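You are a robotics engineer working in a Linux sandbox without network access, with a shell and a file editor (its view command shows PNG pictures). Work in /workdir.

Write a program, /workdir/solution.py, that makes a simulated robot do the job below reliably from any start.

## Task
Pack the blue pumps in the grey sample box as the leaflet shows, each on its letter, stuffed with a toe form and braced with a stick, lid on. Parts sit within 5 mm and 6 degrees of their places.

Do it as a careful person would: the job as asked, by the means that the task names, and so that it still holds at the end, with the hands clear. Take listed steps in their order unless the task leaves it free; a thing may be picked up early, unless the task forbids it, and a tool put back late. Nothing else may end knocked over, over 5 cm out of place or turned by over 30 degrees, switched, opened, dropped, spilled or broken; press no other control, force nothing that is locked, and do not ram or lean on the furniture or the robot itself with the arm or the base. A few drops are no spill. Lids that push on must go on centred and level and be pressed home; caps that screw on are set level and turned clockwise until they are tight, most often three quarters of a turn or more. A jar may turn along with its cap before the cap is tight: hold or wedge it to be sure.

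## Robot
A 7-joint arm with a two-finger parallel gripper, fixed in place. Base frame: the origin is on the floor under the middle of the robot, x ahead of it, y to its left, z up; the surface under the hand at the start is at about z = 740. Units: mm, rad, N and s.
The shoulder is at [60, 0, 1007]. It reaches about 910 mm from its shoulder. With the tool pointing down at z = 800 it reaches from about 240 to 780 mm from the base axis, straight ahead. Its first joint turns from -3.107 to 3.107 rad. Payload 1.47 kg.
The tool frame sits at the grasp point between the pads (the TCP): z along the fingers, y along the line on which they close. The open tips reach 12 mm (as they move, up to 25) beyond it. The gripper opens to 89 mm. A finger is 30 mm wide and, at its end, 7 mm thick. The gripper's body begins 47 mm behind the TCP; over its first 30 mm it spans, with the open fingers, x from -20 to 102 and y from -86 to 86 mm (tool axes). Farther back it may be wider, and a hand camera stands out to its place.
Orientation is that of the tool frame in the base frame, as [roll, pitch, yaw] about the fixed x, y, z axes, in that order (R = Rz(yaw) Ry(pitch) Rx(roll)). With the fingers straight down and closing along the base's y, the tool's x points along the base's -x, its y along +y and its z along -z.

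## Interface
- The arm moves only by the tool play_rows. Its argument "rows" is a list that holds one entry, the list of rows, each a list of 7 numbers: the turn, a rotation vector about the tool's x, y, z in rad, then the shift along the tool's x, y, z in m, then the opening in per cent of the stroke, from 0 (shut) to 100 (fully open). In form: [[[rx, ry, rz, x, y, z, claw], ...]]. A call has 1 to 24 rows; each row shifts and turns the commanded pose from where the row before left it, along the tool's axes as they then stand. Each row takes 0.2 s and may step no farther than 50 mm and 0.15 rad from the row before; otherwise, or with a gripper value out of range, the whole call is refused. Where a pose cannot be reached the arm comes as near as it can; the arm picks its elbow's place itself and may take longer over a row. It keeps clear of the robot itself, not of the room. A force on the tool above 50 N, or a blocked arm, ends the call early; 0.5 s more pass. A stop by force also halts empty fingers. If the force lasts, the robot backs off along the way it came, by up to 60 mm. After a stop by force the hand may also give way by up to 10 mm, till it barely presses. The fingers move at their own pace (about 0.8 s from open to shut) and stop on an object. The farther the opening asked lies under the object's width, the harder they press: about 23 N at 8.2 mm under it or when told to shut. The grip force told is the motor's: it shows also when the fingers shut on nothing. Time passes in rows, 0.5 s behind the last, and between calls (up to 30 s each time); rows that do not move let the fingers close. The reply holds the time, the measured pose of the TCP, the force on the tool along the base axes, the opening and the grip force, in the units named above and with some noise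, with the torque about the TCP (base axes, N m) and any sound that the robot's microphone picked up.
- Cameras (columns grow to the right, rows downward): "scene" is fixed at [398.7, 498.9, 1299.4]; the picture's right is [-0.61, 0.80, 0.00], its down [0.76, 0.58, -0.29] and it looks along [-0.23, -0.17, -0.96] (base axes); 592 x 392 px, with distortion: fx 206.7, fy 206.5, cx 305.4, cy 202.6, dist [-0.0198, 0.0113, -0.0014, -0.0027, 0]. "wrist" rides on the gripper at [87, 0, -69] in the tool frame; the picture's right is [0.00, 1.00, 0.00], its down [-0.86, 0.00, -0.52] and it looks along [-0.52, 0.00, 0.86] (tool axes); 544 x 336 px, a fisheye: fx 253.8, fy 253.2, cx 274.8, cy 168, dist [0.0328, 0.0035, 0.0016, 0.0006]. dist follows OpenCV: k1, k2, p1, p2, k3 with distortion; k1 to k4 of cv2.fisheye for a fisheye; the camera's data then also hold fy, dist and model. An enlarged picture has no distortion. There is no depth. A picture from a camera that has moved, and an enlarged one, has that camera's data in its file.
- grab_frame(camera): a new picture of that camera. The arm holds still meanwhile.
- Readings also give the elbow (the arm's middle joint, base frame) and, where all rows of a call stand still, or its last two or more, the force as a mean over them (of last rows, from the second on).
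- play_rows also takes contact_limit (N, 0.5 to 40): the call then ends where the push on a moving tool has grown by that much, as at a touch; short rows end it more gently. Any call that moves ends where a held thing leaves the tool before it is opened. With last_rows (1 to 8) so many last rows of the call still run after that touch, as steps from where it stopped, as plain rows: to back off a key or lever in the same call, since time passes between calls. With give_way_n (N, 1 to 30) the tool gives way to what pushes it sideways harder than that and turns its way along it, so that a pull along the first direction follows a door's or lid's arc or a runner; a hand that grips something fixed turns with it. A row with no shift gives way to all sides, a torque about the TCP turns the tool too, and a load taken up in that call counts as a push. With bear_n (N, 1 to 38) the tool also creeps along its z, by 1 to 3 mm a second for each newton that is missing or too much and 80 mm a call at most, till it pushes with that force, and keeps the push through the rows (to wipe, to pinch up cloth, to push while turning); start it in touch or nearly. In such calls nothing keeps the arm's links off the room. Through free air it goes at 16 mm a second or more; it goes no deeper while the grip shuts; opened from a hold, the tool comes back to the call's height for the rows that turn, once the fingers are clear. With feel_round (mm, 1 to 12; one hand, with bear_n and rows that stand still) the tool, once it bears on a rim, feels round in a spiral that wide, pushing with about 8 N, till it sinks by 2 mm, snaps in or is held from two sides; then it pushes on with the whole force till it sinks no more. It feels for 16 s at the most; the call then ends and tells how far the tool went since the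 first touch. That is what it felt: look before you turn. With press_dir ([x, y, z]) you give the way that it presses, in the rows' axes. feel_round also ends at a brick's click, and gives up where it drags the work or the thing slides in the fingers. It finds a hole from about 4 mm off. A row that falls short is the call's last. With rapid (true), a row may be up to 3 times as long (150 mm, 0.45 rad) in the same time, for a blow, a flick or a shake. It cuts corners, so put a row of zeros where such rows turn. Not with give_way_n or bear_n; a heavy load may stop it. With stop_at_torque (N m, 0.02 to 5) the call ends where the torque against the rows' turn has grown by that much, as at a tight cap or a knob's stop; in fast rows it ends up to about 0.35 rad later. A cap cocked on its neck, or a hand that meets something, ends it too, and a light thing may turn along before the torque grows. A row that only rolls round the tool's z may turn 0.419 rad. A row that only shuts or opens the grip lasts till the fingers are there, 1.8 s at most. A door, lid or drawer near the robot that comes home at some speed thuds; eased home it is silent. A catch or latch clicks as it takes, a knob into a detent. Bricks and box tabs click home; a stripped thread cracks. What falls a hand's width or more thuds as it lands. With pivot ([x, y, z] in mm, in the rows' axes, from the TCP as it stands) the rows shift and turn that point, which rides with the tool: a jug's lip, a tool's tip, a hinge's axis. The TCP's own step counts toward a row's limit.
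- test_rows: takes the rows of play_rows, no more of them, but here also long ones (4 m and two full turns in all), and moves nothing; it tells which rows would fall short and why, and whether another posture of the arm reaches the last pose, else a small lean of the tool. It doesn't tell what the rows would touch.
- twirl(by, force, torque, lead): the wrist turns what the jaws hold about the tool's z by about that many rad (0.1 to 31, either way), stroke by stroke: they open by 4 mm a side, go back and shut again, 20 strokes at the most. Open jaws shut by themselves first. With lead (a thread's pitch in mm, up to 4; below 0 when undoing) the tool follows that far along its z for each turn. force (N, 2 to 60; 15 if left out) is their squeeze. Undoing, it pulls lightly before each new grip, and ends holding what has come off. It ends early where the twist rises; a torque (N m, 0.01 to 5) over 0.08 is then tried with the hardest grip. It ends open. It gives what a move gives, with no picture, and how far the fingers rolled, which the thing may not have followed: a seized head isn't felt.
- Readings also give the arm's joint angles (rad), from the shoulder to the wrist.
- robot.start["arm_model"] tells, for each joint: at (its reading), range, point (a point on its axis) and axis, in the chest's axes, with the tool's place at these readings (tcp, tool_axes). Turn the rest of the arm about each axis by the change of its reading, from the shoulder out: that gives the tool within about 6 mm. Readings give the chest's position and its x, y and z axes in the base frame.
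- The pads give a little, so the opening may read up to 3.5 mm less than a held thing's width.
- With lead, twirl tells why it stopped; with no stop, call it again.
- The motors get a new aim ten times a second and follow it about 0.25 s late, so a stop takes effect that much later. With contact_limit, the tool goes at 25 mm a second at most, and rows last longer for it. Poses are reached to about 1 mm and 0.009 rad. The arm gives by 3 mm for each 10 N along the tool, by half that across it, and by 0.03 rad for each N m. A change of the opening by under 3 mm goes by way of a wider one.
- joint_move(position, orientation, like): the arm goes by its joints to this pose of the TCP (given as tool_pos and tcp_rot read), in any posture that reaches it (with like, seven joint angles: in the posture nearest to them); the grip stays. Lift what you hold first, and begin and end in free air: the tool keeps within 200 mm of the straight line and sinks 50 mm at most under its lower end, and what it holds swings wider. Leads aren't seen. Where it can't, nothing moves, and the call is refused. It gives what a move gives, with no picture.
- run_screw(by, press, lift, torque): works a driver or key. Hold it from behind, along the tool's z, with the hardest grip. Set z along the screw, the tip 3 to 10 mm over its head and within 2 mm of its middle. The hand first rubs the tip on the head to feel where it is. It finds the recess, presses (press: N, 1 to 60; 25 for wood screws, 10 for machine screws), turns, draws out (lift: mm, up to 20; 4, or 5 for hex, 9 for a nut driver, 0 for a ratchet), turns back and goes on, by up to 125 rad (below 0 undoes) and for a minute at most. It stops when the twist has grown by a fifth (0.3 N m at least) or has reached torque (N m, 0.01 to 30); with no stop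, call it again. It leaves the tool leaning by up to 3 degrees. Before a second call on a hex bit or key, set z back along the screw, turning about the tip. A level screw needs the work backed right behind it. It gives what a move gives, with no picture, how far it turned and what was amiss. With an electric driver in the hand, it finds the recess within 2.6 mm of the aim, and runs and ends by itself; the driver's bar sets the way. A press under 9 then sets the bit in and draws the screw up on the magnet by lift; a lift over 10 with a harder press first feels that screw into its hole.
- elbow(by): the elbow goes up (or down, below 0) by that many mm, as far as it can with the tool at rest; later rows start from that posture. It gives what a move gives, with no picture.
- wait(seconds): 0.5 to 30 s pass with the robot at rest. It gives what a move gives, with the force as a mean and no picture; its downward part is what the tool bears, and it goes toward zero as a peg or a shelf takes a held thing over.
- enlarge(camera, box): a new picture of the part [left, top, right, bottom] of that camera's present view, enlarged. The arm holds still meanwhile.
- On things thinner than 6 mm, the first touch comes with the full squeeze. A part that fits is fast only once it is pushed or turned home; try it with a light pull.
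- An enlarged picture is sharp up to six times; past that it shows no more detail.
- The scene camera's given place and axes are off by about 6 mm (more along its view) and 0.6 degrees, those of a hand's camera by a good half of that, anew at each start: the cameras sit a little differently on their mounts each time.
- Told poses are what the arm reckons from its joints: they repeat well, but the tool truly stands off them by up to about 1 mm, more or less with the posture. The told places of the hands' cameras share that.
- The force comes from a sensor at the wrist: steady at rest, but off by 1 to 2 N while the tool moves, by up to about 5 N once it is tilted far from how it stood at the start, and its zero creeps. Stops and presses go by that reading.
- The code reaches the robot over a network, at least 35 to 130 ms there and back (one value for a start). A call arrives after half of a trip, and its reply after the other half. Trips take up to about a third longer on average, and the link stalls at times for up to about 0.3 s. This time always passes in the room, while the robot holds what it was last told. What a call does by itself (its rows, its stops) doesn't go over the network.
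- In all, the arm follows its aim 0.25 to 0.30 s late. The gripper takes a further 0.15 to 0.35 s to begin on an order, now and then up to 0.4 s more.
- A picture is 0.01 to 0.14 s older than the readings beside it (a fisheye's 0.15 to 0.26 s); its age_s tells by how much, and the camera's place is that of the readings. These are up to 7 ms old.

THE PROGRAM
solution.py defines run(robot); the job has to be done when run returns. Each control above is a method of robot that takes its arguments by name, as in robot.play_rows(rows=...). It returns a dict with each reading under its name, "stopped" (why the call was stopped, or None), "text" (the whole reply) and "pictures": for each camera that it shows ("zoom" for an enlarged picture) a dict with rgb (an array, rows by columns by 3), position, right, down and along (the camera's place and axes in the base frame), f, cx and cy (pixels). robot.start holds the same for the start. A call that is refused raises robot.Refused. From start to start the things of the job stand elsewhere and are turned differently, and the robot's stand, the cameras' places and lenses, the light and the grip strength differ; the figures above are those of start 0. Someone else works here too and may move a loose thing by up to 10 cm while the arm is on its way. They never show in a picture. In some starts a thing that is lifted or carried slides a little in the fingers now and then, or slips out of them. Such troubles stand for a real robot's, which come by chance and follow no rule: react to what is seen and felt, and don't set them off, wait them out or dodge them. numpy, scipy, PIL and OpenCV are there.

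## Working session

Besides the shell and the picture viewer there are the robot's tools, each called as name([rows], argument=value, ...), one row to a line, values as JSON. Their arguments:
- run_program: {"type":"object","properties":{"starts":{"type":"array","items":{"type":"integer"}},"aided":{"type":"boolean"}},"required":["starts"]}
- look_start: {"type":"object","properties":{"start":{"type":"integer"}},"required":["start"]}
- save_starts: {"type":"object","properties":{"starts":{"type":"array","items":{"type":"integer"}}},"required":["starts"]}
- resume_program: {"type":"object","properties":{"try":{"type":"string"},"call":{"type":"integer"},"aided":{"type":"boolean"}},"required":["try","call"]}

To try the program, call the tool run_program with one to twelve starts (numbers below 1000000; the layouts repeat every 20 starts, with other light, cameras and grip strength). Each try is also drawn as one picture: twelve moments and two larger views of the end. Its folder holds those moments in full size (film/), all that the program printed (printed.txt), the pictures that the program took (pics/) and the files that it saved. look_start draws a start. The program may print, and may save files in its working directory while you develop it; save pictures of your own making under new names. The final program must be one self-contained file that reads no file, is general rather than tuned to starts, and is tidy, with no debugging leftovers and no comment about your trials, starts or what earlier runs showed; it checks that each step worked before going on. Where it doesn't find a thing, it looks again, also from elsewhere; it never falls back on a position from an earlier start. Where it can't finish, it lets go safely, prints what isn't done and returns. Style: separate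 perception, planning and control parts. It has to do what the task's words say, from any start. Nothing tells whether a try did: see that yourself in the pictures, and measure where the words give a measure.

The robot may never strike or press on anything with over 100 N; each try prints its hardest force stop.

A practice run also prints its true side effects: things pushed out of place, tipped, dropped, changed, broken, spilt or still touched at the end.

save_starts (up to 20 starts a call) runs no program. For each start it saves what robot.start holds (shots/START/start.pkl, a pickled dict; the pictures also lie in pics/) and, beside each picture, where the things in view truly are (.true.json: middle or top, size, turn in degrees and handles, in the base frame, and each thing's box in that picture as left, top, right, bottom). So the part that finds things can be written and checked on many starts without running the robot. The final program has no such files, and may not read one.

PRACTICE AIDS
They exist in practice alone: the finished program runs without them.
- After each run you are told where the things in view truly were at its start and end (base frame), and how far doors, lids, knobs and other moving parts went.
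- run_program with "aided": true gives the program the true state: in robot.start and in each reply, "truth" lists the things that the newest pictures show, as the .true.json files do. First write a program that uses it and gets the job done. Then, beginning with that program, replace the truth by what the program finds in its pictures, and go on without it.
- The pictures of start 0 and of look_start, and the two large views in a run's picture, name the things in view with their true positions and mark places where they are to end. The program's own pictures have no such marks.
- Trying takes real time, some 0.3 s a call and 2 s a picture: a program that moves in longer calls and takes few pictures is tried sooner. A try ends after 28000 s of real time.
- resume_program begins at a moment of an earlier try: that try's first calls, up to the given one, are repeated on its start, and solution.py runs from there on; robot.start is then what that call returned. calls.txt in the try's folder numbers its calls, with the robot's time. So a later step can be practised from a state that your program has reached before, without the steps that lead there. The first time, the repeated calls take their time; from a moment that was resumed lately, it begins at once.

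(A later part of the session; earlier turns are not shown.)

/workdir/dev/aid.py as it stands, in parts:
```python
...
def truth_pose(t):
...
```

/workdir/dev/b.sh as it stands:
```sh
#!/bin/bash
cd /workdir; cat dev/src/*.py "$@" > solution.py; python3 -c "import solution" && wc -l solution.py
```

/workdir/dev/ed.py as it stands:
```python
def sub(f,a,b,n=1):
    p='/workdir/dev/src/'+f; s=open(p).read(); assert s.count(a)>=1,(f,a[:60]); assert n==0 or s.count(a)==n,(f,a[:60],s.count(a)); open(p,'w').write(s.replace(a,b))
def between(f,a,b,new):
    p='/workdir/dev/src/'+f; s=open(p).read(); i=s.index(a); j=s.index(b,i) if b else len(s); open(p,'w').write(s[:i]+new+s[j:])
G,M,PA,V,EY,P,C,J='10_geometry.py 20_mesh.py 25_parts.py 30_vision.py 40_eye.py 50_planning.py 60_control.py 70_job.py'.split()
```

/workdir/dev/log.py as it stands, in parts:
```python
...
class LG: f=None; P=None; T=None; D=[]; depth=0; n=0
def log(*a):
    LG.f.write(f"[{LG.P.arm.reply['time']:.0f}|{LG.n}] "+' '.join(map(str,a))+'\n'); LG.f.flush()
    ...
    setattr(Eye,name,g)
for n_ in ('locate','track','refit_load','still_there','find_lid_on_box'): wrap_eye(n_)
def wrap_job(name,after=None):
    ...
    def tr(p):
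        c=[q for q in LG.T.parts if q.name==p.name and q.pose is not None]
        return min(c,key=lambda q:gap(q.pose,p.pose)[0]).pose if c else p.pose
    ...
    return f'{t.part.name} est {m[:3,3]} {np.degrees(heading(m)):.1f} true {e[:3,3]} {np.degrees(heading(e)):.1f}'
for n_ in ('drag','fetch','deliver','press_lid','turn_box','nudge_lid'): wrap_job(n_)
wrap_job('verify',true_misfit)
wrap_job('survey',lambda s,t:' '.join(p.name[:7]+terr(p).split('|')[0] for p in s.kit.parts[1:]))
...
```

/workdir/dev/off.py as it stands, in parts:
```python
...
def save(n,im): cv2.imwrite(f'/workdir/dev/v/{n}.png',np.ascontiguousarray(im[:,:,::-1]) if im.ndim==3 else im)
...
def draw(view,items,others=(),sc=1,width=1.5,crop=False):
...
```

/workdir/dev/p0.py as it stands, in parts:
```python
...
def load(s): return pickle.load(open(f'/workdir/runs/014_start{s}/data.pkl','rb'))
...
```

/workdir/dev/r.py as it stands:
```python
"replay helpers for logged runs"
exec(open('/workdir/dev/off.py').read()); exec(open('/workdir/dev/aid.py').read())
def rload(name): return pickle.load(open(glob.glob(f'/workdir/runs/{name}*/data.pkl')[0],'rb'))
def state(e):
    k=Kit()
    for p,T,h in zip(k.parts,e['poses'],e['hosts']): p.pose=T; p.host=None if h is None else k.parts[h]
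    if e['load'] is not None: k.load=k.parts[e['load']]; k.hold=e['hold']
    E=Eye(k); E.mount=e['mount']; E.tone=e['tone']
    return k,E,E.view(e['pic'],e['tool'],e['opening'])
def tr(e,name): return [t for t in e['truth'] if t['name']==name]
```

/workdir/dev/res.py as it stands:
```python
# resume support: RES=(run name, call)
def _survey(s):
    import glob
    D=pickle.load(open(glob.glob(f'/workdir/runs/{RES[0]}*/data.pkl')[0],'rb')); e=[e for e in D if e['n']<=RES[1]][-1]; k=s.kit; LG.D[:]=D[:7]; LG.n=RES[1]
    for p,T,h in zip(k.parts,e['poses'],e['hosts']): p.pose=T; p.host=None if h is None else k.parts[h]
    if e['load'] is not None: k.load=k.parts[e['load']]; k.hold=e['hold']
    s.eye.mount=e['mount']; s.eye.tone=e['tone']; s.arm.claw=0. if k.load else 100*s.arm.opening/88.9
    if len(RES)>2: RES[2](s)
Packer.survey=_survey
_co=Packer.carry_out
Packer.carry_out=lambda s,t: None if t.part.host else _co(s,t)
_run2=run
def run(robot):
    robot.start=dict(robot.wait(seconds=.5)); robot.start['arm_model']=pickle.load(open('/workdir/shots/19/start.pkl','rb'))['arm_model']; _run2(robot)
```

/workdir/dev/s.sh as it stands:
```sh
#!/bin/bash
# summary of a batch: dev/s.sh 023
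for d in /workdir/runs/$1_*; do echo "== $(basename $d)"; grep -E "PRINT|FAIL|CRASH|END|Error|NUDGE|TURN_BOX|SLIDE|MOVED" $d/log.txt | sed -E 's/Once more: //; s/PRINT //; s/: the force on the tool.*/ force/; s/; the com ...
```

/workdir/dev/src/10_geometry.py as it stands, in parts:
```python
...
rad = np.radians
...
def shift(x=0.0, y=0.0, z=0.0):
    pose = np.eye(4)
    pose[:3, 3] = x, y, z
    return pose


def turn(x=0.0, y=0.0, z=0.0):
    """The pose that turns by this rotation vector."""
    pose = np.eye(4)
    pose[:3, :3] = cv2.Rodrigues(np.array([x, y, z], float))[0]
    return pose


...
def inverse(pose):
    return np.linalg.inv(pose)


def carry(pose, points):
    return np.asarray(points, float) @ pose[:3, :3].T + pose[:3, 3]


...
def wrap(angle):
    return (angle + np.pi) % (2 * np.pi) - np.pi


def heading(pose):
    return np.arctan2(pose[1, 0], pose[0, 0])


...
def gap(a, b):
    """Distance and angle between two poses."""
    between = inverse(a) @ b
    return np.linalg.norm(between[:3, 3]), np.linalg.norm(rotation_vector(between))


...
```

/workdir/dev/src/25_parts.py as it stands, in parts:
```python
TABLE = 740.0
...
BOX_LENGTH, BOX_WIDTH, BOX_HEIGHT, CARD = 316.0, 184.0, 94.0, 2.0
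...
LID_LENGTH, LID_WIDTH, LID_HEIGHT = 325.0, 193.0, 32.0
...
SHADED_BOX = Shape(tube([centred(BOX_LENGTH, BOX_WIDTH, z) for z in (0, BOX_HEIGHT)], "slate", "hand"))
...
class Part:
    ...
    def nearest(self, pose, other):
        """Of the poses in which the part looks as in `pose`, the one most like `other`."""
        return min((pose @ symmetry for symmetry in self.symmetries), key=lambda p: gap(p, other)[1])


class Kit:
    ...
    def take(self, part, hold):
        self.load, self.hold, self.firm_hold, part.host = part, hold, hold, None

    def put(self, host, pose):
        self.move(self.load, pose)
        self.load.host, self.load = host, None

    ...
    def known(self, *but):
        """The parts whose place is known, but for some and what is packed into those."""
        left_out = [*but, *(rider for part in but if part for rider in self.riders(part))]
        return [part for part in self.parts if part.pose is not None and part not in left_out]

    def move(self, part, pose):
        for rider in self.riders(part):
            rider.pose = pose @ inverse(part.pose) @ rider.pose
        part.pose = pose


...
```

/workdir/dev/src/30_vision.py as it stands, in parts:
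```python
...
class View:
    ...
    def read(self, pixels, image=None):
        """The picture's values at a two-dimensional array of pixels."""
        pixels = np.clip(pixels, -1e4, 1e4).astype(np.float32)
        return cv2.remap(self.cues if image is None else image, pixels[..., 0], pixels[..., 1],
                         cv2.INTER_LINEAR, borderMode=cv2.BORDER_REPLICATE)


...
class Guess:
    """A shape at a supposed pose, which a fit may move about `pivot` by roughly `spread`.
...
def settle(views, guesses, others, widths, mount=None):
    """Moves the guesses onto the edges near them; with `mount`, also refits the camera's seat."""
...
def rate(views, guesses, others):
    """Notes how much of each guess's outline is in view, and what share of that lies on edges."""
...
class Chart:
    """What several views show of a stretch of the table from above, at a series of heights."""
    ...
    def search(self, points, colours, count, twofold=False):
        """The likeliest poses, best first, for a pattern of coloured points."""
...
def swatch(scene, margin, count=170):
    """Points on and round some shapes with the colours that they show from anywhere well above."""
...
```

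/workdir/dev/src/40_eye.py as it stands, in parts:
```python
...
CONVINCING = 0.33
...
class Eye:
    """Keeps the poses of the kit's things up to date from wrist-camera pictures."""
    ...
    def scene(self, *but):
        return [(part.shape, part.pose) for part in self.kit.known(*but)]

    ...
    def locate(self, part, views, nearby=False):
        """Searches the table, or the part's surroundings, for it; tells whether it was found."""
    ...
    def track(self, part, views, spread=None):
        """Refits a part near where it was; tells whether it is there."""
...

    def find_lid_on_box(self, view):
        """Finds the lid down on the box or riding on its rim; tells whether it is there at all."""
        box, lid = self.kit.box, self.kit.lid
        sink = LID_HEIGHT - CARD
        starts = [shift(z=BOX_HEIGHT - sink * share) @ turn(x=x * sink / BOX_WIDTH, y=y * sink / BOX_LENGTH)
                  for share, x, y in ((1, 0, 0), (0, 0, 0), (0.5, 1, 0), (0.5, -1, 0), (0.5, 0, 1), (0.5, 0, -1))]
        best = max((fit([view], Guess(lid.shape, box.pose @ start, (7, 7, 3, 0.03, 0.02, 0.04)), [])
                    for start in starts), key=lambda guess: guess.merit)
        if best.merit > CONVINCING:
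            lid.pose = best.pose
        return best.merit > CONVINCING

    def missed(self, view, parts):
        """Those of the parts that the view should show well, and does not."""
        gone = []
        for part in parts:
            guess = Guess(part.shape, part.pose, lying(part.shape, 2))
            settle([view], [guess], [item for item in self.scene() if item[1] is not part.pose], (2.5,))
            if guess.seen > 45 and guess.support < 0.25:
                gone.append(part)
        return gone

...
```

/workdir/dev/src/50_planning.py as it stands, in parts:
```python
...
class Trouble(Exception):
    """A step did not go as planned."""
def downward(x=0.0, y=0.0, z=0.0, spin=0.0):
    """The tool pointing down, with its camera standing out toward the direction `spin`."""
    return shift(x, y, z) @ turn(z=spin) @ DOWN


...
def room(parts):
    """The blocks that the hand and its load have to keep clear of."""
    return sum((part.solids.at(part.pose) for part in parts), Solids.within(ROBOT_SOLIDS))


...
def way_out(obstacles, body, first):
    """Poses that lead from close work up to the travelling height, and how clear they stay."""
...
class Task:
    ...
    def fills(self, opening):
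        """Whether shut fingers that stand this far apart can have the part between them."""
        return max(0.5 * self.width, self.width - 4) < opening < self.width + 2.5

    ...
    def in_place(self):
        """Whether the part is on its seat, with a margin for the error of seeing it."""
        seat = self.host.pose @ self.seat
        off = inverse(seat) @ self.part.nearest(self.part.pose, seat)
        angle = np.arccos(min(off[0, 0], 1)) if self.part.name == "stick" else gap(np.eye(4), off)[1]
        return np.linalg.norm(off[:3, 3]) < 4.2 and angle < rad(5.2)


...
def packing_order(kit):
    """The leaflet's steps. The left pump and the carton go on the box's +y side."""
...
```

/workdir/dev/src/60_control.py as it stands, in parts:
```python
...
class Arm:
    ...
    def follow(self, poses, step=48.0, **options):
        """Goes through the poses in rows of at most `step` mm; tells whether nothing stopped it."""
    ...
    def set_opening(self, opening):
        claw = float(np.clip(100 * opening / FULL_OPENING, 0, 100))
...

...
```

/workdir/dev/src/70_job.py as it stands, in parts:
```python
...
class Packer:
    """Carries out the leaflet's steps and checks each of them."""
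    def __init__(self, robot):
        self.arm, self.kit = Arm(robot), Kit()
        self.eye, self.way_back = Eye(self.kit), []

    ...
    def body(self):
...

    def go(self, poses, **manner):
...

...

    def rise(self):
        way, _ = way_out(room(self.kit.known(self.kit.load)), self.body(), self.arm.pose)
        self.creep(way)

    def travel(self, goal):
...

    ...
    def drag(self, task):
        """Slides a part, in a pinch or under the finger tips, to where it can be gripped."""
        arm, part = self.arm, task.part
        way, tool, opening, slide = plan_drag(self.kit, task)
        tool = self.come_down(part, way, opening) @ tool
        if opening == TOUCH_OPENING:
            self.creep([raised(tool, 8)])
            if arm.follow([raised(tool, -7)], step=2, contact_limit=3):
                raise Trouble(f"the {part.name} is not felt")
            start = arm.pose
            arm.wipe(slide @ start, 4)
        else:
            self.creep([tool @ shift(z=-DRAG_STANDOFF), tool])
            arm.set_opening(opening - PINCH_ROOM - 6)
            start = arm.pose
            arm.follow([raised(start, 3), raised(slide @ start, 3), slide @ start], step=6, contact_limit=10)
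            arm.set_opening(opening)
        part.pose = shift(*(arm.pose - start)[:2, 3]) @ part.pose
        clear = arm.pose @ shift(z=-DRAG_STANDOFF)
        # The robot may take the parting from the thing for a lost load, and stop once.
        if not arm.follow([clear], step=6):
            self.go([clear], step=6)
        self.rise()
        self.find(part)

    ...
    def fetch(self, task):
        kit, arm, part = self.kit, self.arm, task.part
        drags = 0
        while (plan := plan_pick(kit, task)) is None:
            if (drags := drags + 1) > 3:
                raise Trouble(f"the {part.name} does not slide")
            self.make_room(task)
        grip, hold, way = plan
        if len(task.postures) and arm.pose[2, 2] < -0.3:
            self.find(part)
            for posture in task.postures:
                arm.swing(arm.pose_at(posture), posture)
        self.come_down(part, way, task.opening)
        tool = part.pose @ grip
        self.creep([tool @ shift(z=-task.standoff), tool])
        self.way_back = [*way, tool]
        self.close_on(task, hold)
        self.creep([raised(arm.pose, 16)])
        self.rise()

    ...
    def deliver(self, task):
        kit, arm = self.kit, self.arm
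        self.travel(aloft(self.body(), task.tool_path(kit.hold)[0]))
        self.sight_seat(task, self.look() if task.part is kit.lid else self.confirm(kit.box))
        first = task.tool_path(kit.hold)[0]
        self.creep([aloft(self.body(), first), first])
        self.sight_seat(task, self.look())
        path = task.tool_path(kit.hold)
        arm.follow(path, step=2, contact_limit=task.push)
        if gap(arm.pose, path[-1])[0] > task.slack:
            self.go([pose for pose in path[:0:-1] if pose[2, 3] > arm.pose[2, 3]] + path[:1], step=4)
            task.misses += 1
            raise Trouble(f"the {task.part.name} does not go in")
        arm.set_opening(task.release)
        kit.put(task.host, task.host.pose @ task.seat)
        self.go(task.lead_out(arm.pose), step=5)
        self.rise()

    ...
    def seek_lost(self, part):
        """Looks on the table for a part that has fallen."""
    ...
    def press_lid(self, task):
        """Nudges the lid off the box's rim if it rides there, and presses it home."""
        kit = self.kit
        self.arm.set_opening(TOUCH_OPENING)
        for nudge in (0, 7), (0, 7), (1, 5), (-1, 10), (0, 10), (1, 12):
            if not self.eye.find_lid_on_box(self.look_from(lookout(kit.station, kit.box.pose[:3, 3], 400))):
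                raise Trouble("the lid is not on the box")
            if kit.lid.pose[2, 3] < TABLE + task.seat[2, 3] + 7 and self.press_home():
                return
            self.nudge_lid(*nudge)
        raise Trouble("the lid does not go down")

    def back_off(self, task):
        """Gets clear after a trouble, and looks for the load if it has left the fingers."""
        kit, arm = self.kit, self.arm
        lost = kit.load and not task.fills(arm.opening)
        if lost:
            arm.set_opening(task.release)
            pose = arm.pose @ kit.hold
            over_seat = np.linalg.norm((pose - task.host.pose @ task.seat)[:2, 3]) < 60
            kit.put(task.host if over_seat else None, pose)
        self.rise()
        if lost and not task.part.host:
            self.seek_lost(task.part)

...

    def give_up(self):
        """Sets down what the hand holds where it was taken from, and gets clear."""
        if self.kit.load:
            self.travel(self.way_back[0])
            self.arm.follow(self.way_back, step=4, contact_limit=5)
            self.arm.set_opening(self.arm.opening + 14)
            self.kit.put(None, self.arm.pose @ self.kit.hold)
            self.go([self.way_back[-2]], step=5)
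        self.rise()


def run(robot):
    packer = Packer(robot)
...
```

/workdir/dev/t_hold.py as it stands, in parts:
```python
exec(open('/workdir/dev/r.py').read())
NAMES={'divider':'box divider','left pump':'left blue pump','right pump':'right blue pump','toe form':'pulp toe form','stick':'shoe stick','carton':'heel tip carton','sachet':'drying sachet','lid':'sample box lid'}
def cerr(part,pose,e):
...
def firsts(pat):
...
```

```bash
cd /workdir; python3 - <<'E'
exec(open('dev/ed.py').read())
sub(J,'''    def rise(self):
        way, _ = way_out(room(self.kit.known(self.kit.load)), self.body(), self.arm.pose)''','''    def rise(self, *ignored):
        way, _ = way_out(room(self.kit.known(self.kit.load, *ignored)), self.body(), self.arm.pose)''')
sub(J,'''            arm.set_opening(task.release)
            pose = arm.pose @ kit.hold''','''            arm.set_opening(max(task.release, arm.opening + 6))
            pose = arm.pose @ kit.hold''')
sub(J,'''        self.rise()
        if lost and not task.part.host:''','''        self.rise(*[task.part] * lost)
        if lost and not task.part.host:''')
sub(J,"lost = kit.load and not task.fills(arm.opening)","lost = kit.load is not None and not task.fills(arm.opening)")
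sub(J,"self.eye, self.way_back = Eye(self.kit), []","self.eye, self.ways_back = Eye(self.kit), {}")
sub(J,"self.way_back = [*way, tool]","self.ways_back[part] = [*way, tool]")
between(J,"    def give_up(self):","\n\ndef run",'''    def give_up(self):
        """Sets down what the hand holds where it was taken from, and gets clear."""
        kit, arm = self.kit, self.arm
        if kit.load:
            way = self.ways_back[kit.load]
            self.travel(way[0])
            arm.follow(way, step=4, contact_limit=5)
            arm.set_opening(arm.opening + 14)
            kit.put(None, arm.pose @ kit.hold)
            self.go([way[-2]], step=5)
        self.rise()
''')
sub(J,'''                raise Trouble("the lid is not on the box")''','''                self.seek_lost(kit.lid)
                raise Trouble("the lid is not on the box")''')
between(EY,"    def find_lid_on_box","    def missed",'''    def find_lid_on_box(self, view):
        """Finds the lid down on the box or riding on its rim; tells whether it is there at all."""
        box, lid = self.kit.box, self.kit.lid
        sink = LID_HEIGHT - CARD
        seats = [shift(z=BOX_HEIGHT - sink * share) @ turn(x=x * sink / BOX_WIDTH, y=y * sink / BOX_LENGTH)
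                 for share, x, y in ((1, 0, 0), (0, 0, 0), (0.5, 1, 0), (0.5, -1, 0), (0.5, 0, 1), (0.5, 0, -1))]
        chart = Chart([view], shift(*box.pose[:2, 3], TABLE), (620, 620), 7)
        spot = lid.nearest(chart.search(*swatch([(lid.shape, seats[0])], 7), 1, True)[0], box.pose)
        best = max((fit([view], Guess(lid.shape, place @ seat, (7, 7, 3, 0.03, 0.02, 0.04)), [])
                    for place in (box.pose, spot) for seat in seats), key=lambda guess: guess.merit)
        found = best.merit > CONVINCING and best.pose[2, 3] > TABLE + BOX_HEIGHT - sink - 12
        if found:
            if np.linalg.norm((best.pose - box.pose)[:2, 3]) > 25:
                self.kit.move(box, shift(*best.pose[:2, 3], TABLE) @ turn(z=heading(best.pose)))
            lid.pose = best.pose
        return found

''')
p='/workdir/dev/res.py'; s=open(p).read()
s=s.replace("k.load=k.parts[e['load']]; k.hold=e['hold']","k.take(k.parts[e['load']],e['hold'])")
s=s.replace('''_co=Packer.carry_out
Packer.carry_out=lambda s,t: None if t.part.host else _co(s,t)
''','''_co=Packer.put_in; SEEN=set()
def _pi(s,t):
    first=t.part not in SEEN; SEEN.add(t.part)
    if not(first and t.part.host and t.part is not s.kit.lid): _co(s,t)
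Packer.put_in=_pi
''')
open(p,'w').write(s)
p='/workdir/dev/r.py'; s=open(p).read()
s=s.replace("k.load=k.parts[e['load']]; k.hold=e['hold']","k.take(k.parts[e['load']],e['hold'])"); open(p,'w').write(s)
p='/workdir/dev/log.py'; s=open(p).read()
s=s.replace("for n_ in ('locate','track',","for n_ in ('find_near','locate','track',").replace("'turn_box','nudge_lid')","'turn_box','nudge_lid','take_back','review','give_up')").replace("wrap_job('verify',true_misfit)","wrap_job('seated',true_misfit)")
open(p,'w').write(s)
E
dev/b.sh dev/log.py
cat > dev/t_review.py <<'E'
exec(open('/workdir/dev/r.py').read())
for d in sorted(glob.glob('/workdir/runs/'+sys.argv[1])):
    D=pickle.load(open(d+'/data.pkl','rb'))
    for i,e in enumerate(D[:-1]):
        k,E,v=state(e)
        if sum(p.host is not None for p in k.parts)==9 and all(gap(k.box.pose@downward(0,0,215,a),x['tool'])[0]<6 for a,x in((0,e),(np.pi,D[i+1]))) and e['load'] is None:
            V=[v,state(D[i+1])[2]]; print(d[-2:],E.locate(k.box,V[-1:],True),end=' ')
            for t in packing_order(k)[:-1]:
                g=[]; _f=fit
                def fit(*a): r=_f(*a); g.append(r); return r
                ok=E.track(t.part,V,(3,3,1,.02,.02,.05)); fit=_f; seat=t.host.pose@t.seat; off=inverse(seat)@t.part.nearest(t.part.pose,seat)
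                print(f"{t.part.name[:3]} m{g[0].merit:.2f} {np.linalg.norm(off[:3,3]):.1f}/{np.degrees(gap(np.eye(4),off)[1]):.0f}{'' if ok and t.in_place() else '!!'}|",end=' ')
            print()
    for i,e in enumerate(D):
        k,E,v=state(e)
        if k.lid.host is not None:
            t0=time.time(); r=E.find_lid_on_box(v); t=tr(e,'sample box lid'); print('   lid',i,r,carry(k.lid.pose,(0,0,16))-t[0]['centre'] if t else '',f'{time.time()-t0:.1f}s')
E
sed -i '1a import time' dev/t_review.py; python3 dev/t_review.py '02[2346]*'
```

```text
2102 solution.py
   lid 8 True [-0.2  0.2 -2.2] 0.3s
   lid 9 True [ 0.7  0.5 -1.2] 0.3s
41 True div m0.70 1.4/1| lef m0.67 1.6/0| rig m0.51 0.6/0| toe m0.66 1.5/1| toe m0.72 0.8/0| sti m0.82 1.9/1| sti m0.70 0.7/2| car m0.74 1.4/2| sac m0.73 1.7/1| 
   lid 73 True [ 0.3  0.3 -2.1] 0.3s
   lid 74 True [-0.4  0.4 -1.8] 0.3s
   lid 75 True [ 1.1 -0.6 -0.2] 0.3s
47 True div m0.67 0.7/0| lef m0.66 1.2/1| rig m0.51 0.8/0| toe m0.63 1.1/1| toe m0.70 0.9/2| sti m0.80 0.6/1| sti m0.70 0.8/2| car m0.73 1.4/2| sac m0.75 2.1/3| 
52 True div m0.58 1.0/0| lef m0.61 1.0/0| rig m0.48 0.3/0| toe m0.63 1.6/0| toe m0.67 1.3/1| sti m0.79 1.7/1| sti m0.70 1.8/1| car m0.73 1.7/2| sac m0.72 1.8/2| 
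   lid 72 True [-0.2  0.  -2.2] 0.3s
   lid 73 True [-0.1 -0.4 -1.5] 0.3s
```

run_program(starts=[64,67,68,69,70,71], aided=true)

```text
start 64: the program ran to its end; ended at 637 s after 313 calls; force stops 0; side effects: none; picture: runs/027_start64/film.png
truly, at the start (base frame, mm): sample box middle [336.0, 393.0, 787.0], turned -52.0 degrees; sample box lid middle [112.0, 579.0, 756.0], turned 45.0 degrees; box divider middle [239.0, 251.0, 775.0], turned -45.0 degrees; left blue pump middle [558.0, 108.0, 781.0], turned -135.0 degrees; pulp toe form middle [569.0, 226.0, 755.0], turned -140.0 degrees; shoe stick middle [661.0, 238.0, 759.0], turned -129.0 degrees; right blue pump middle [474.0, 46.0, 781.0], turned -142.0 degrees; pulp toe form middle [655.0, 142.0, 755.0], turned -139.0 degrees; shoe stick middle [687.0, 271.0, 759.0], turned -129.0 degrees; drying sachet middle [715.0, 108.0, 748.0], turned -54.0 degrees; heel tip carton middle [291.0, 752.0, 752.0], turned -145.0 degrees; leaflet middle [510.0, 511.0, 963.0], turned -45.0 degrees; stick rest middle [674.0, 254.0, 750.0], turned -39.0 degrees
truly, at the end (base frame, mm): sample box middle [311.0, 377.0, 787.0], turned -42.0 degrees; sample box lid middle [310.0, 376.0, 820.0], turned -42.0 degrees; leaflet middle [510.0, 511.0, 963.0], turned -45.0 degrees; stick rest middle [674.0, 255.0, 750.0], turned -38.0 degrees
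truly, parts that move: pink shoebox right inner wall turns from 90 (shut) to 0 (open) degrees: 0 at the start, 0 to 0 on the way, 0 at the end; pink shoebox right wall top turns from 90 (shut) to 0 (open) degrees: 0 at the start, 0 to 0 on the way, 0 at the end

start 67: the program ran to its end; ended at 795 s after 358 calls; force stops 0; side effects: bp leaflet is still touched; picture: runs/027_start67/film.png
truly, at the start (base frame, mm): sample box middle [360.0, 387.0, 787.0], turned -43.0 degrees; sample box lid middle [144.0, 576.0, 756.0], turned 43.0 degrees; box divider middle [247.0, 271.0, 775.0], turned -35.0 degrees; left blue pump middle [553.0, 109.0, 781.0], turned -135.0 degrees; pulp toe form middle [562.0, 276.0, 755.0], turned -138.0 degrees; shoe stick middle [716.0, 206.0, 759.0], turned -109.0 degrees; right blue pump middle [488.0, 25.0, 781.0], turned -134.0 degrees; pulp toe form middle [603.0, 172.0, 755.0], turned -129.0 degrees; shoe stick middle [730.0, 246.0, 759.0], turned -109.0 degrees; drying sachet middle [694.0, 93.0, 748.0], turned -41.0 degrees; heel tip carton middle [327.0, 733.0, 752.0], turned -112.0 degrees; leaflet middle [510.0, 510.0, 963.0], turned -45.0 degrees
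truly, at the end (base frame, mm): sample box middle [358.0, 388.0, 787.0], turned -43.0 degrees; sample box lid middle [370.0, 389.0, 849.0], turned -43.0 degrees; right blue pump middle [307.0, 367.0, 783.0], turned 47.0 degrees; leaflet middle [514.0, 514.0, 964.0], turned -45.0 degrees; stick rest middle [723.0, 225.0, 750.0], turned -19.0 degrees
truly, parts that move: pink shoebox right inner wall turns from 90 (shut) to 0 (open) degrees: 0 at the start, 0 to 0 on the way, 0 at the end; pink shoebox right wall top turns from 90 (shut) to 0 (open) degrees: 0 at the start, 0 to 0 on the way, 0 at the end

start 68: the program ran to its end; ended at 643 s after 299 calls; force stops 0; side effects: none; picture: runs/027_start68/film.png
truly, at the start (base frame, mm): sample box middle [343.0, 404.0, 787.0], turned -40.0 degrees; sample box lid middle [108.0, 581.0, 756.0], turned 44.0 degrees; box divider middle [254.0, 263.0, 775.0], turned -43.0 degrees; left blue pump middle [558.0, 107.0, 781.0], turned -134.0 degrees; pulp toe form middle [545.0, 266.0, 755.0], turned -146.0 degrees; shoe stick middle [675.0, 263.0, 759.0], turned -149.0 degrees; right blue pump middle [490.0, 46.0, 781.0], turned -135.0 degrees; pulp toe form middle [639.0, 159.0, 755.0], turned -136.0 degrees; shoe stick middle [711.0, 285.0, 759.0], turned -149.0 degrees; drying sachet middle [697.0, 124.0, 748.0], turned -39.0 degrees; heel tip carton middle [331.0, 729.0, 752.0], turned -160.0 degrees; flannel middle [742.0, -97.0, 757.0], its own corners [[656.0, -161.0, 742.0], [757.0, -135.0, 742.0], [834.0, -45.0, 741.0], [714.0, -35.0, 741.0]], 23% lying open
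truly, at the end (base frame, mm): sample box lid middle [339.0, 408.0, 820.0], turned -40.0 degrees; leaflet middle [510.0, 510.0, 963.0], turned -45.0 degrees; stick rest middle [692.0, 274.0, 750.0], turned -59.0 degrees
truly, parts that move: pink shoebox right inner wall turns from 90 (shut) to 0 (open) degrees: 0 at the start, 0 to 0 on the way, 0 at the end; pink shoebox right wall top turns from 90 (shut) to 0 (open) degrees: 0 at the start, 0 to 0 on the way, 0 at the end

start 69: the program ran to its end; ended at 653 s after 315 calls; force stops 0; side effects: none; picture: runs/027_start69/film.png
truly, at the start (base frame, mm): sample box middle [531.0, 119.0, 787.0], turned -89.0 degrees; sample box lid middle [496.0, 435.0, 756.0], turned 3.0 degrees; box divider middle [372.0, 77.0, 775.0], turned -91.0 degrees; left blue pump middle [475.0, -209.0, 781.0], turned -179.0 degrees; pulp toe form middle [566.0, -125.0, 755.0], turned 169.0 degrees; shoe stick middle [685.0, -194.0, 759.0], turned -169.0 degrees; right blue pump middle [369.0, -205.0, 781.0], turned -177.0 degrees; pulp toe form middle [560.0, -234.0, 755.0], turned 179.0 degrees; shoe stick middle [726.0, -186.0, 759.0], turned -169.0 degrees; drying sachet middle [579.0, -306.0, 748.0], turned -91.0 degrees; heel tip carton middle [735.0, 399.0, 752.0], turned 150.0 degrees; leaflet middle [722.0, 100.0, 963.0], turned -90.0 degrees
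truly, at the end (base frame, mm): sample box middle [531.0, 123.0, 787.0], turned -89.0 degrees; sample box lid middle [533.0, 123.0, 820.0], turned -89.0 degrees; leaflet middle [722.0, 100.0, 963.0], turned -90.0 degrees; stick rest middle [705.0, -190.0, 750.0], turned -79.0 degrees
truly, parts that move: pink shoebox right inner wall turns from 90 (shut) to 0 (open) degrees: 0 at the start, 0 to 0 on the way, 0 at the end

start 70: the program ran to its end; ended at 669 s after 310 calls; force stops 0; side effects: none; picture: runs/027_start70/film.png
truly, at the start (base frame, mm): sample box middle [361.0, 354.0, 787.0], turned -46.0 degrees; sample box lid middle [152.0, 554.0, 756.0], turned 49.0 degrees; box divider middle [268.0, 236.0, 775.0], turned -44.0 degrees; left blue pump middle [553.0, 109.0, 781.0], turned -135.0 degrees; pulp toe form middle [561.0, 221.0, 755.0], turned -127.0 degrees; shoe stick middle [640.0, 240.0, 759.0], turned -140.0 degrees; right blue pump middle [481.0, 52.0, 781.0], turned -134.0 degrees; pulp toe form middle [632.0, 145.0, 755.0], turned -135.0 degrees; shoe stick middle [673.0, 267.0, 759.0], turned -140.0 degrees; drying sachet middle [747.0, 150.0, 748.0], turned -30.0 degrees; heel tip carton middle [299.0, 707.0, 752.0], turned -166.0 degrees; leaflet middle [510.0, 510.0, 963.0], turned -45.0 degrees
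truly, at the end (base frame, mm): sample box middle [359.0, 356.0, 787.0], turned -46.0 degrees; sample box lid middle [358.0, 358.0, 820.0], turned -46.0 degrees; leaflet middle [510.0, 510.0, 963.0], turned -45.0 degrees; stick rest middle [656.0, 253.0, 750.0], turned -50.0 degrees
truly, parts that move: pink shoebox right inner wall turns from 90 (shut) to 0 (open) degrees: 0 at the start, 0 to 0 on the way, 0 at the end; pink shoebox right wall top turns from 90 (shut) to 0 (open) degrees: 0 at the start, 0 to 0 on the way, 0 at the end

start 71: the program ran to its end; ended at 907 s after 424 calls; force stops 0; side effects: none; picture: runs/027_start71/film.png
truly, at the start (base frame, mm): sample box middle [414.0, 92.0, 787.0], turned -97.0 degrees; sample box lid middle [402.0, 425.0, 756.0], turned -8.0 degrees; box divider middle [250.0, 100.0, 775.0], turned -88.0 degrees; left blue pump middle [368.0, -214.0, 781.0], turned 180.0 degrees; pulp toe form middle [530.0, -140.0, 755.0], turned 175.0 degrees; shoe stick middle [612.0, -207.0, 759.0], turned -174.0 degrees; right blue pump middle [263.0, -228.0, 781.0], turned 179.0 degrees; pulp toe form middle [452.0, -177.0, 755.0], turned -165.0 degrees; shoe stick middle [654.0, -203.0, 759.0], turned -174.0 degrees; drying sachet middle [531.0, -266.0, 748.0], turned -125.0 degrees; stick rest middle [632.0, -205.0, 750.0], turned -84.0 degrees; flannel middle [356.0, -493.0, 757.0], its own corners [[250.0, -478.0, 742.0], [340.0, -531.0, 742.0], [458.0, -521.0, 741.0], [380.0, -429.0, 741.0]], 23% lying open; leaflet middle [622.0, 100.0, 963.0], turned -90.0 degrees
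truly, at the end (base frame, mm): sample box middle [414.0, 95.0, 787.0], turned -97.0 degrees; sample box lid middle [341.0, 399.0, 756.0], turned -8.0 degrees; box divider middle [417.0, 118.0, 777.0], turned 83.0 degrees; left blue pump middle [457.0, 114.0, 783.0], turned 173.0 degrees; pulp toe form middle [371.0, 179.0, 763.0], turned -6.0 degrees; shoe stick middle [462.0, 148.0, 780.0], turned 175.0 degrees; right blue pump middle [366.0, 124.0, 783.0], turned -7.0 degrees; shoe stick middle [361.0, 88.0, 781.0], turned -1.0 degrees; drying sachet middle [356.0, -33.0, 800.0], turned 83.0 degrees; heel tip carton middle [439.0, -42.0, 804.0], turned 83.0 degrees; size label middle [252.0, 750.0, 815.0], turned -90.0 degrees; label feeder middle [289.0, 750.0, 777.0], turned -90.0 degrees; pink shoebox right inner wall middle [123.0, 825.0, 741.0], turned to 0.0 degrees (shut 90.0, open 0.0)
truly, parts that move: pink shoebox right inner wall turns from 90 (shut) to 0 (open) degrees: 0 at the start, 0 to 0 on the way, 0 at the end
```

```bash
cd /workdir; dev/s.sh 027 130 16
```

```text
== 027_start64
[107|54] SLIDE left pump [-0.6 -0.5 4.1] at [ 172. -317. 148.] tilt 4
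[111|55] SLIDE left pump [-0.5 -0.1 3.5] at [261. 60. 143.] tilt 6
[204|103] SLIDE toe form [0.8 0.4 3.1] at [255. 5. 23.] tilt 0
[249|125] SLIDE toe form [ 1.6 -0. 3.3] at [175. 122. 23.] tilt 0
[351|171] TURN_BOX lid
[362|178] #42 still box FAIL m0.31 n225 c0.27 (-1.5,0.5,0.0,0.3|t0/0) fit(-1.4,0.5,0.0,0.3|t0/0)
[368|181] MOVED sample box [-21. -20. 0.] tilt 0
[368|181] MOVED box divider [-24. -24. 0.] tilt 0
[368|181] MOVED left blue pump [-29. -18. 0.] tilt 0
[368|181] MOVED right blue pump [-18. -30. 0.] tilt 0
[392|194] MOVED sample box lid [-51. -29. 0.] tilt 0
[422|208] MOVED heel tip carton [-65. -65. 0.] tilt 0
[491|242] MOVED leaflet [ 570. -605. -90.] tilt 0
[591|293] SLIDE lid [ 0.8 -4.9 0.2] at [186. 43. 104.] tilt 9
[602|299] NUDGE_LID 
[613|303] MOVED sample box lid [ -6. 5. -15.] tilt 0
== 027_start67
[50|26] MOVED box divider [-37. 38. 0.] tilt 0
[50|27] #7 still divider FAIL m0.22 n261 c0.68 (-51.5,10.1,0.0,-0.8|t0/0) fit(-52.4,-0.2,0.0,0.2|t0/0)
[50|27] the divider is not under the hand.
[53|30] the divider is not where it was.
[56|33] the divider is not where it was.
[235|121] SLIDE toe form [-0.1 0.1 2.8] at [272. 28. 130.] tilt 11
[430|206] MOVED sample box lid [-79. -21. 0.] tilt 0
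[462|220] MOVED heel tip carton [-92. 2. 0.] tilt 0
[536|252] MOVED leaflet [ 570. -604. -90.] tilt 0
[554|261] MOVED leaflet [-570. 604. 90.] tilt 0
[642|305] SLIDE lid [-0.3 4.3 -0.3] at [231. 16. 135.] tilt 8
[645|306] SLIDE lid [1.3 4.3 0.3] at [233. 19. 123.] tilt 5
[647|307] SLIDE lid [ 2.3 -8.2 4.4] at [236. 18. 112.] tilt 12
[657|313] NUDGE_LID 
[669|316] stopped in row 5 force
[679|320] NUDGE_LID 
== 027_start68
[204|97] SLIDE toe form [2. 0.6 3. ] at [275. 16. 23.] tilt 0
[250|119] SLIDE toe form [1.5 0.3 3.4] at [174. 117. 23.] tilt 0
[377|175] MOVED sample box lid [-54. -30. 0.] tilt 0
[408|189] MOVED sample box lid [-11. -5. 0.] tilt 0
[408|189] MOVED heel tip carton [-76. -20. 4.] tilt 1
[429|201] the lid is not where it was.
[595|278] SLIDE lid [ 1.4 -5.5 0.7] at [229. 47. 104.] tilt 9
[606|284] NUDGE_LID 
[619|289] MOVED sample box lid [ -6. 5. -15.] tilt 0
[643|299] END cpu 37
== 027_start69
[196|100] SLIDE toe form [2. 0.6 3.1] at [277. -11. 23.] tilt 0
[242|122] SLIDE toe form [1.5 0.3 3.4] at [181. 96. 23.] tilt 0
[371|179] MOVED sample box lid [-56. 15. 0.] tilt 0
[402|194] MOVED heel tip carton [-68. -1. 0.] tilt 0
[498|238] SLIDE sachet [ 0.1 -0.1 3. ] at [ 192. -115. 60.] tilt 0
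[575|276] the lid does not go in.
[584|283] SLIDE lid [-2.4 -1.3 -0.4] at [232. 16. 128.] tilt 10
[589|285] SLIDE lid [ 0.1 -5.9 -0.2] at [233. 19. 104.] tilt 9
[599|291] NUDGE_LID 
[612|296] MOVED sample box lid [ 0. 8. -15.] tilt 0
[635|306] the arm falls short.
[653|315] END cpu 38
== 027_start70
[210|101] SLIDE toe form [ 1.6 -0.3 3. ] at [249. -39. 23.] tilt 0
[258|123] SLIDE toe form [1.3 1. 2.5] at [158. 72. 23.] tilt 0
[381|179] MOVED sample box lid [-75. 0. 0.] tilt 0
[413|193] MOVED heel tip carton [-42. -12. 0.] tilt 0
[475|222] MOVED leaflet [ 570. -604. -90.] tilt 0
[512|237] SLIDE sachet [0.1 0. 3. ] at [ 161. -138. 60.] tilt 0
[553|256] MOVED sample box lid [-22. -7. 0.] tilt 0
[621|289] SLIDE lid [-0.2 -6.3 -0.7] at [205. -5. 104.] tilt 9
[632|295] NUDGE_LID 
[645|300] MOVED sample box lid [ -4. 5. -15.] tilt 0
[669|310] END cpu 41
== 027_start71
[211|104] SLIDE toe form [ 1.3 -0. 4.2] at [254. -41. 23.] tilt 0
[302|143] the toe form does not go in.
[323|152] the toe form does not go in.
[343|161] SLIDE toe form [1.5 0.3 2.7] at [172. 77. 23.] tilt 0
[478|220] MOVED sample box lid [-67. -19. 0.] tilt 0
[573|261] MOVED heel tip carton [ 7. -4. 0.] tilt 0
[577|262] MOVED heel tip carton [-57. 57. 0.] tilt 0
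[731|333] MOVED sample box lid [ 69. -25. 0.] tilt 0
[731|334] #75 still lid FAIL m0.14 n51 c0.65 (73.0,-15.0,0.0,-0.2|t0/0) fit(67.9,-18.5,0.0,-0.6|t0/0)
[731|334] the lid is not under the hand.
[742|339] the lid is not where it was.
[765|349] MOVED sample box lid [-64. 17. 0.] tilt 0
[827|381] the lid does not go in.
[837|389] the lid does not go in.
[848|397] the lid does not go in.
[858|405] the lid does not go in.
```

```bash
cd /workdir; grep -A70 "DELIVER lid" runs/027_start67/log.txt | sed -E 's/: the force on the tool.*F/ force/; s/  +/ /g' | cut -c1-150 | head -50; echo; grep -A14 -m1 "DELIVER lid" runs/027_start71/log.txt | sed -E 's/: the force on the tool.*F/ force/; s/  +/ /g' | cut -c1-150; echo; grep -A40 -m1 "DELIVER lid" runs/027_start69/log.txt | sed -E 's/: the force on the tool.*F/ force/; s/  +/ /g' | cut -c1-150
```

```text
[624|297] DELIVER lid
[636|302] #69 refit lid OK m0.67 n100 c0.49 (2.0,-0.5,1.0,-1.3|t11/11) dh [-2.7 -0. 5. ] [ 0. -1. 0.4]
[636|302] #69 still box OK m0.43 n161 c0.30 (-0.6,1.5,0.0,-0.6|t0/0) fit(2.3,-0.5,0.0,-0.8|t0/0)
[638|304] #70 refit lid OK m0.64 n101 c0.50 (2.0,-0.5,1.0,-0.6|t10/10) dh [-0.2 0. 0. ] [ 0. -0.1 -0.1]
[638|304] #70 still box OK m0.41 n149 c0.33 (-0.6,1.5,0.0,-0.6|t0/0) fit(2.4,-4.2,0.0,-0.7|t0/0)
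[642|305] SLIDE lid [-0.3 4.3 -0.3] at [231. 16. 135.] tilt 8
[645|306] SLIDE lid [1.3 4.3 0.3] at [233. 19. 123.] tilt 5
[647|307] SLIDE lid [ 2.3 -8.2 4.4] at [236. 18. 112.] tilt 12
[651|309] PRESS_LID lid
[657|313] #71 find_ lid OK m0.72 n216 c0.92 (-4.8,-2.1,-2.5,0.7|t10/11) 
[657|313] NUDGE_LID 
[669|316] STOP row 5 force [-0.6 -0.3 -0.5] w 4.5
[669|316] PRINT Once more: stopped in row 5: the force on the tool changed by as much as was asked; the co
[669|316] PRESS_LID lid
[679|320] #72 find_ lid OK m0.65 n216 c0.91 (-3.5,1.0,-2.9,-0.8|t9/11) 
[679|320] NUDGE_LID 
[690|323] STOP row 4 force [-0.3 0. -0.3] w 4.5
[690|323] PRINT Once more: stopped in row 4: the force on the tool changed by as much as was asked; the co
[690|323] PRESS_LID lid
[699|327] #73 find_ lid OK m0.71 n216 c0.93 (-5.0,-2.0,-2.4,0.6|t10/11) 
[699|327] NUDGE_LID 
[711|330] STOP row 6 force [ 0. 0.1 -0.4] w 4.5
[711|330] PRINT Once more: stopped in row 6: the force on the tool changed by as much as was asked; the co
[711|330] PRESS_LID lid
[721|334] #74 find_ lid OK m0.71 n216 c0.93 (-4.5,-1.8,-2.3,0.8|t10/11) 
[721|334] NUDGE_LID 
[732|337] STOP row 6 force [0.1 0.2 0.5] w 4.5
[732|337] PRINT Once more: stopped in row 6: the force on the tool changed by as much as was asked; the co
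[732|337] PRESS_LID lid
[742|341] #75 find_ lid OK m0.71 n216 c0.93 (-4.8,-1.9,-2.5,0.6|t10/11) 
[742|341] NUDGE_LID 
[753|344] STOP row 6 force [-0.3 -0.8 0.1] w 4.5
[753|344] PRINT Once more: stopped in row 6: the force on the tool changed by as much as was asked; the co
[753|344] PRESS_LID lid
[763|348] #76 find_ lid OK m0.63 n216 c0.92 (-4.2,1.4,-3.2,-0.9|t9/11) 
[763|348] NUDGE_LID 
[774|351] STOP row 4 force [ 0.2 0.6 -0.5] w 4.5
[774|351] PRINT Once more: stopped in row 4: the force on the tool changed by as much as was asked; the co
[774|351] PRESS_LID lid
[784|355] #77 find_ lid OK m0.64 n217 c0.91 (-4.2,1.5,-2.8,-0.8|t9/11) 
[784|355] NUDGE_LID 
[795|358] STOP row 4 force [-0.3 -0.3 -0.4] w 4.5
[795|358] PRINT Once more: stopped in row 4: the force on the tool changed by as much as was asked; the co
[795|358] PRINT Not done: the lid is not packed. Still out of the box: nothing.
[795|358] GIVE_UP 
[795|358] END cpu 42

[811|373] DELIVER lid
[820|377] #83 refit lid OK m0.65 n112 c0.84 (3.2,4.9,1.1,1.1|t10/11) dh [4.6 0.2 7. ] [0.1 1.6 0.2]
[820|377] #83 still box OK m0.51 n176 c0.24 (0.5,-0.5,0.0,0.4|t0/0) fit(0.8,0.3,0.0,0.3|t0/0)
[822|379] #84 refit lid OK m0.56 n113 c0.85 (4.0,4.5,1.4,1.8|t10/11) dh [-0.2 0.2 0.1] [-0. -0.1 -0. ]
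[822|379] #84 still box OK m0.49 n170 c0.22 (0.5,-0.5,0.0,0.4|t0/0) fit(1.2,-0.2,0.0,-0.3|t0/0)
[825|380] STOP row 13 force [ 2.7 -0.8 -0.1] w 32.0
[827|381] PRINT Once more: the lid does not go in.
[828|382] DELIVER lid
[830|385] #85 refit lid OK m0.64 n112 c0.85 (3.7,4.9,-0.3,1.5|t10/10) dh [ 0.5 -0.1 -0.2] [ 0. 0.2 -0. ]
[830|385] #85 still box OK m0.48 n194 c0.27 (0.5,-0.5,0.0,0.4|t0/0) fit(1.6,-0.1,0.0,0.3|t0/0)
[832|387] #86 refit lid OK m0.59 n110 c0.83 (3.3,4.4,-0.0,1.9|t10/10) dh [-0.2 0.3 -0.2] [-0. -0.1 -0.1]
[832|387] #86 still box OK m0.51 n165 c0.25 (0.5,-0.5,0.0,0.4|t0/0) fit(1.9,-0.3,0.0,0.2|t0/0)
[836|388] STOP row 13 force [ 3. -1.3 1.1] w 32.0
[837|389] short 0.9 0.022 q [ 58 58 -8 60 -35 131 58]
[837|389] PRINT Once more: the lid does not go in.

[556|268] DELIVER lid
[568|272] #62 refit lid OK m0.74 n135 c0.57 (2.4,-1.2,0.8,-1.0|t10/10) dh [-2.3 1. 5.1] [-0.3 -1.2 0.4]
[568|272] #62 still box OK m0.55 n159 c0.36 (0.2,0.9,0.0,-0.3|t0/0) fit(1.7,-0.1,0.0,-1.0|t0/0)
[570|274] #63 refit lid OK m0.63 n136 c0.57 (1.6,-1.2,1.3,-1.0|t10/11) dh [ 0.2 0.4 -0.2] [-0.1 0.1 -0.1]
[570|274] #63 still box OK m0.51 n163 c0.35 (0.2,0.9,0.0,-0.3|t0/0) fit(1.5,-0.6,0.0,-1.1|t0/0)
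[573|275] STOP row 14 force [-1.4 1.1 3.9] w 32.0
[575|276] short 0.9 0.021 q [ 53 64 3 52 -59 124 47]
[575|276] PRINT Once more: the lid does not go in.
[576|277] DELIVER lid
[579|280] #64 refit lid OK m0.66 n134 c0.60 (1.3,-1.6,-1.0,-0.8|t10/10) dh [ 0.1 -0.2 -0.6] [ 0.1 0.1 -0.2]
[579|280] #64 still box OK m0.52 n166 c0.37 (0.2,0.9,0.0,-0.3|t0/0) fit(1.9,-0.5,0.0,-1.1|t0/0)
[580|282] #65 refit lid OK m0.64 n137 c0.60 (2.1,-1.3,-0.7,-0.8|t10/10) dh [ 0.5 -0. 0.4] [-0.1 0.1 -0. ]
[580|282] #65 still box OK m0.52 n161 c0.38 (0.2,0.9,0.0,-0.3|t0/0) fit(1.8,-0.4,0.0,-1.1|t0/0)
[584|283] SLIDE lid [-2.4 -1.3 -0.4] at [232. 16. 128.] tilt 10
[587|284] STOP row 13 force [-1. 0.4 2.5] w 32.0
[589|285] SLIDE lid [ 0.1 -5.9 -0.2] at [233. 19. 104.] tilt 9
[593|287] PRESS_LID lid
[599|291] #66 find_ lid OK m0.91 n211 c0.94 (-1.7,-0.8,-2.0,-0.0|t5/5) 
[599|291] NUDGE_LID 
[612|296] MOVED sample box lid [ 0. 8. -15.] tilt 0
[620|300] #67 find_ lid OK m0.92 n204 c0.92 (0.1,0.1,-1.4,-0.3|t0/0) 
[631|304] STOP row 16 force [0.2 0.5 1.1] w 3.9
[635|306] PRINT Once more: the arm falls short.
[635|306] PRESS_LID lid
[638|309] #68 find_ lid OK m0.92 n203 c0.92 (0.3,-0.6,-1.6,-0.3|t0/0) 
[649|313] STOP row 15 force [0.3 0.3 1.5] w 3.6
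[653|315] short 5.7 0.006 q [ 22 4 -8 114 1 62 14]
[653|315] END cpu 38
```

```bash
cd /workdir; cat > dev/t_lidhold.py <<'E'
exec(open('/workdir/dev/t_hold.py').read().split("if __name__")[0])
SP={'old':(0.7,0.6,3,0.03,0.04,0.03),'a':(0.2,0.4,2,0.03,0.001,0.01),'b':(0.2,0.4,0.7,0.03,0.001,0.005)}
for n,i,D in firsts(sys.argv[1]):
    e=D[i]; k,E,v=state(e); p=k.load
    if p is not k.lid: continue
    t=tr(e,'sample box lid')[0]; tb=tr(e,'sample box'); sc=E.scene(p); G=[Guess(p.shape,k.hold,SP['old'],shift(z=12),rides=True)]; rate([v],G,sc); o=''
    for sp in SP.values():
        G.append(Guess(p.shape,k.hold,sp,shift(z=12),rides=True)); settle([v],G[-1:],sc,(2.5,1.4,.9))
    G.append(fit([v],Guess(p.shape,k.hold,(5, 1, 7, 0.06, 0.25, 0.06),shift(z=12),rides=True),sc))
    for g in G:
        T=v.tool@g.pose; d,_=cerr(p,T,e); o+=f'|m{g.merit:.2f} {d[0]:4.1f} {d[1]:4.1f} {d[2]:4.1f} {np.degrees(wrap(2*(heading(T)-rad(t["yaw"])))/2):4.1f}'
    b=tb and inverse(truth_pose(tb[0]))@k.box.pose
    print(n[-2:],o,'box',b[:2,3] if tb else '',f'{np.degrees(heading(b)):.1f}' if tb else '')
E
python3 dev/t_lidhold.py '02[67]*'; python3 - <<'E'
exec(open('/workdir/dev/r.py').read())
ims=[]
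for n,i in (('027_start71',83),('027_start67',70)):
    e=rload(n)[i]; k,E,v=state(e); ims.append(draw(v,[(k.lid.shape,v.tool@k.hold),(SHADED_BOX,k.box.pose)],v.hand,sc=1))
save('a',np.hstack(ims))
E
```

```text
41 |m0.55 -1.6  1.0 10.1 -0.3|m0.75  3.4 -3.1  7.7 -1.7|m0.71  2.0  0.9 10.2 -0.3|m0.71  0.2  0.9  6.7 -0.2|m0.75  3.3 -3.7  1.3 -1.7 box [-0.4  0.1] 0.1
47 |m0.58 -1.3 -1.6  0.3 -0.1|m0.67  2.2 -3.4  0.0 -0.6|m0.67  1.6 -1.8 -0.3 -0.1|m0.64  0.5 -1.7  0.5 -0.1|m0.67  2.3 -3.4 -0.0 -0.7 box [-0.3  0.8] -0.3
52 |m0.57 -1.4  0.1  0.6  0.3|m0.64  1.5  1.2  0.4  0.9|m0.66  1.7 -0.3 -0.6  0.4|m0.68  0.7 -0.1 -2.8  0.4|m0.63  1.4 -5.3 -1.2  0.6 box [-0.4 -0.9] -0.0
64 |m0.52 -1.0  0.6  1.3 -0.6|m0.65  3.6 -0.0  2.7 -0.6|m0.65  3.5  0.1  2.7 -0.6|m0.58  0.1  0.3  4.7 -0.7|m0.66  3.9 -0.0  4.1 -0.6 box [-0.6  0.6] 0.2
67 |m0.54 -0.6  0.9  1.7 -0.3|m0.67  4.4 -1.8  1.7 -1.3|m0.66  2.8  0.9  1.1 -0.2|m0.62  1.4  0.9  0.6 -0.2|m0.67  4.5 -1.9  1.7 -1.3 box [-0.6  1.5] -0.6
68 |m0.54 -1.0  0.4  1.1  0.5|m0.74  3.9 -1.7  0.8 -0.3|m0.73  2.9  0.4  0.2  0.5|m0.69  1.4  0.4 -0.3  0.5|m0.74  4.0 -1.8  0.8 -0.3 box [ 0.  -0.1] 0.1
69 |m0.62 -0.8 -0.9  0.5  0.1|m0.74  4.6 -2.5  1.5 -1.0|m0.69  2.3 -0.4  1.2  0.1|m0.67  0.8 -0.7  1.7  0.1|m0.74  5.0 -3.0  2.1 -1.3 box [0.2 0.9] -0.3
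70 |m0.52 -0.3  0.9  0.4  0.2|m0.62  2.0  1.9  0.2  0.9|m0.60  2.2  0.5  0.1  0.2|m0.56  1.1  0.7 -0.5  0.2|m0.61  3.3 -2.5  2.3 -0.6 box [-0.   1.4] -0.1
71 |m0.45 -1.5 -1.0  1.1 -0.5|m0.65  5.6  3.5  1.4  1.1|m0.61  3.8 -1.0  0.4 -0.5|m0.55 -0.3 -1.0 -2.1 -0.4|m0.65  5.8  3.7  1.6  1.2 box [ 0.5 -0.5] 0.4
```

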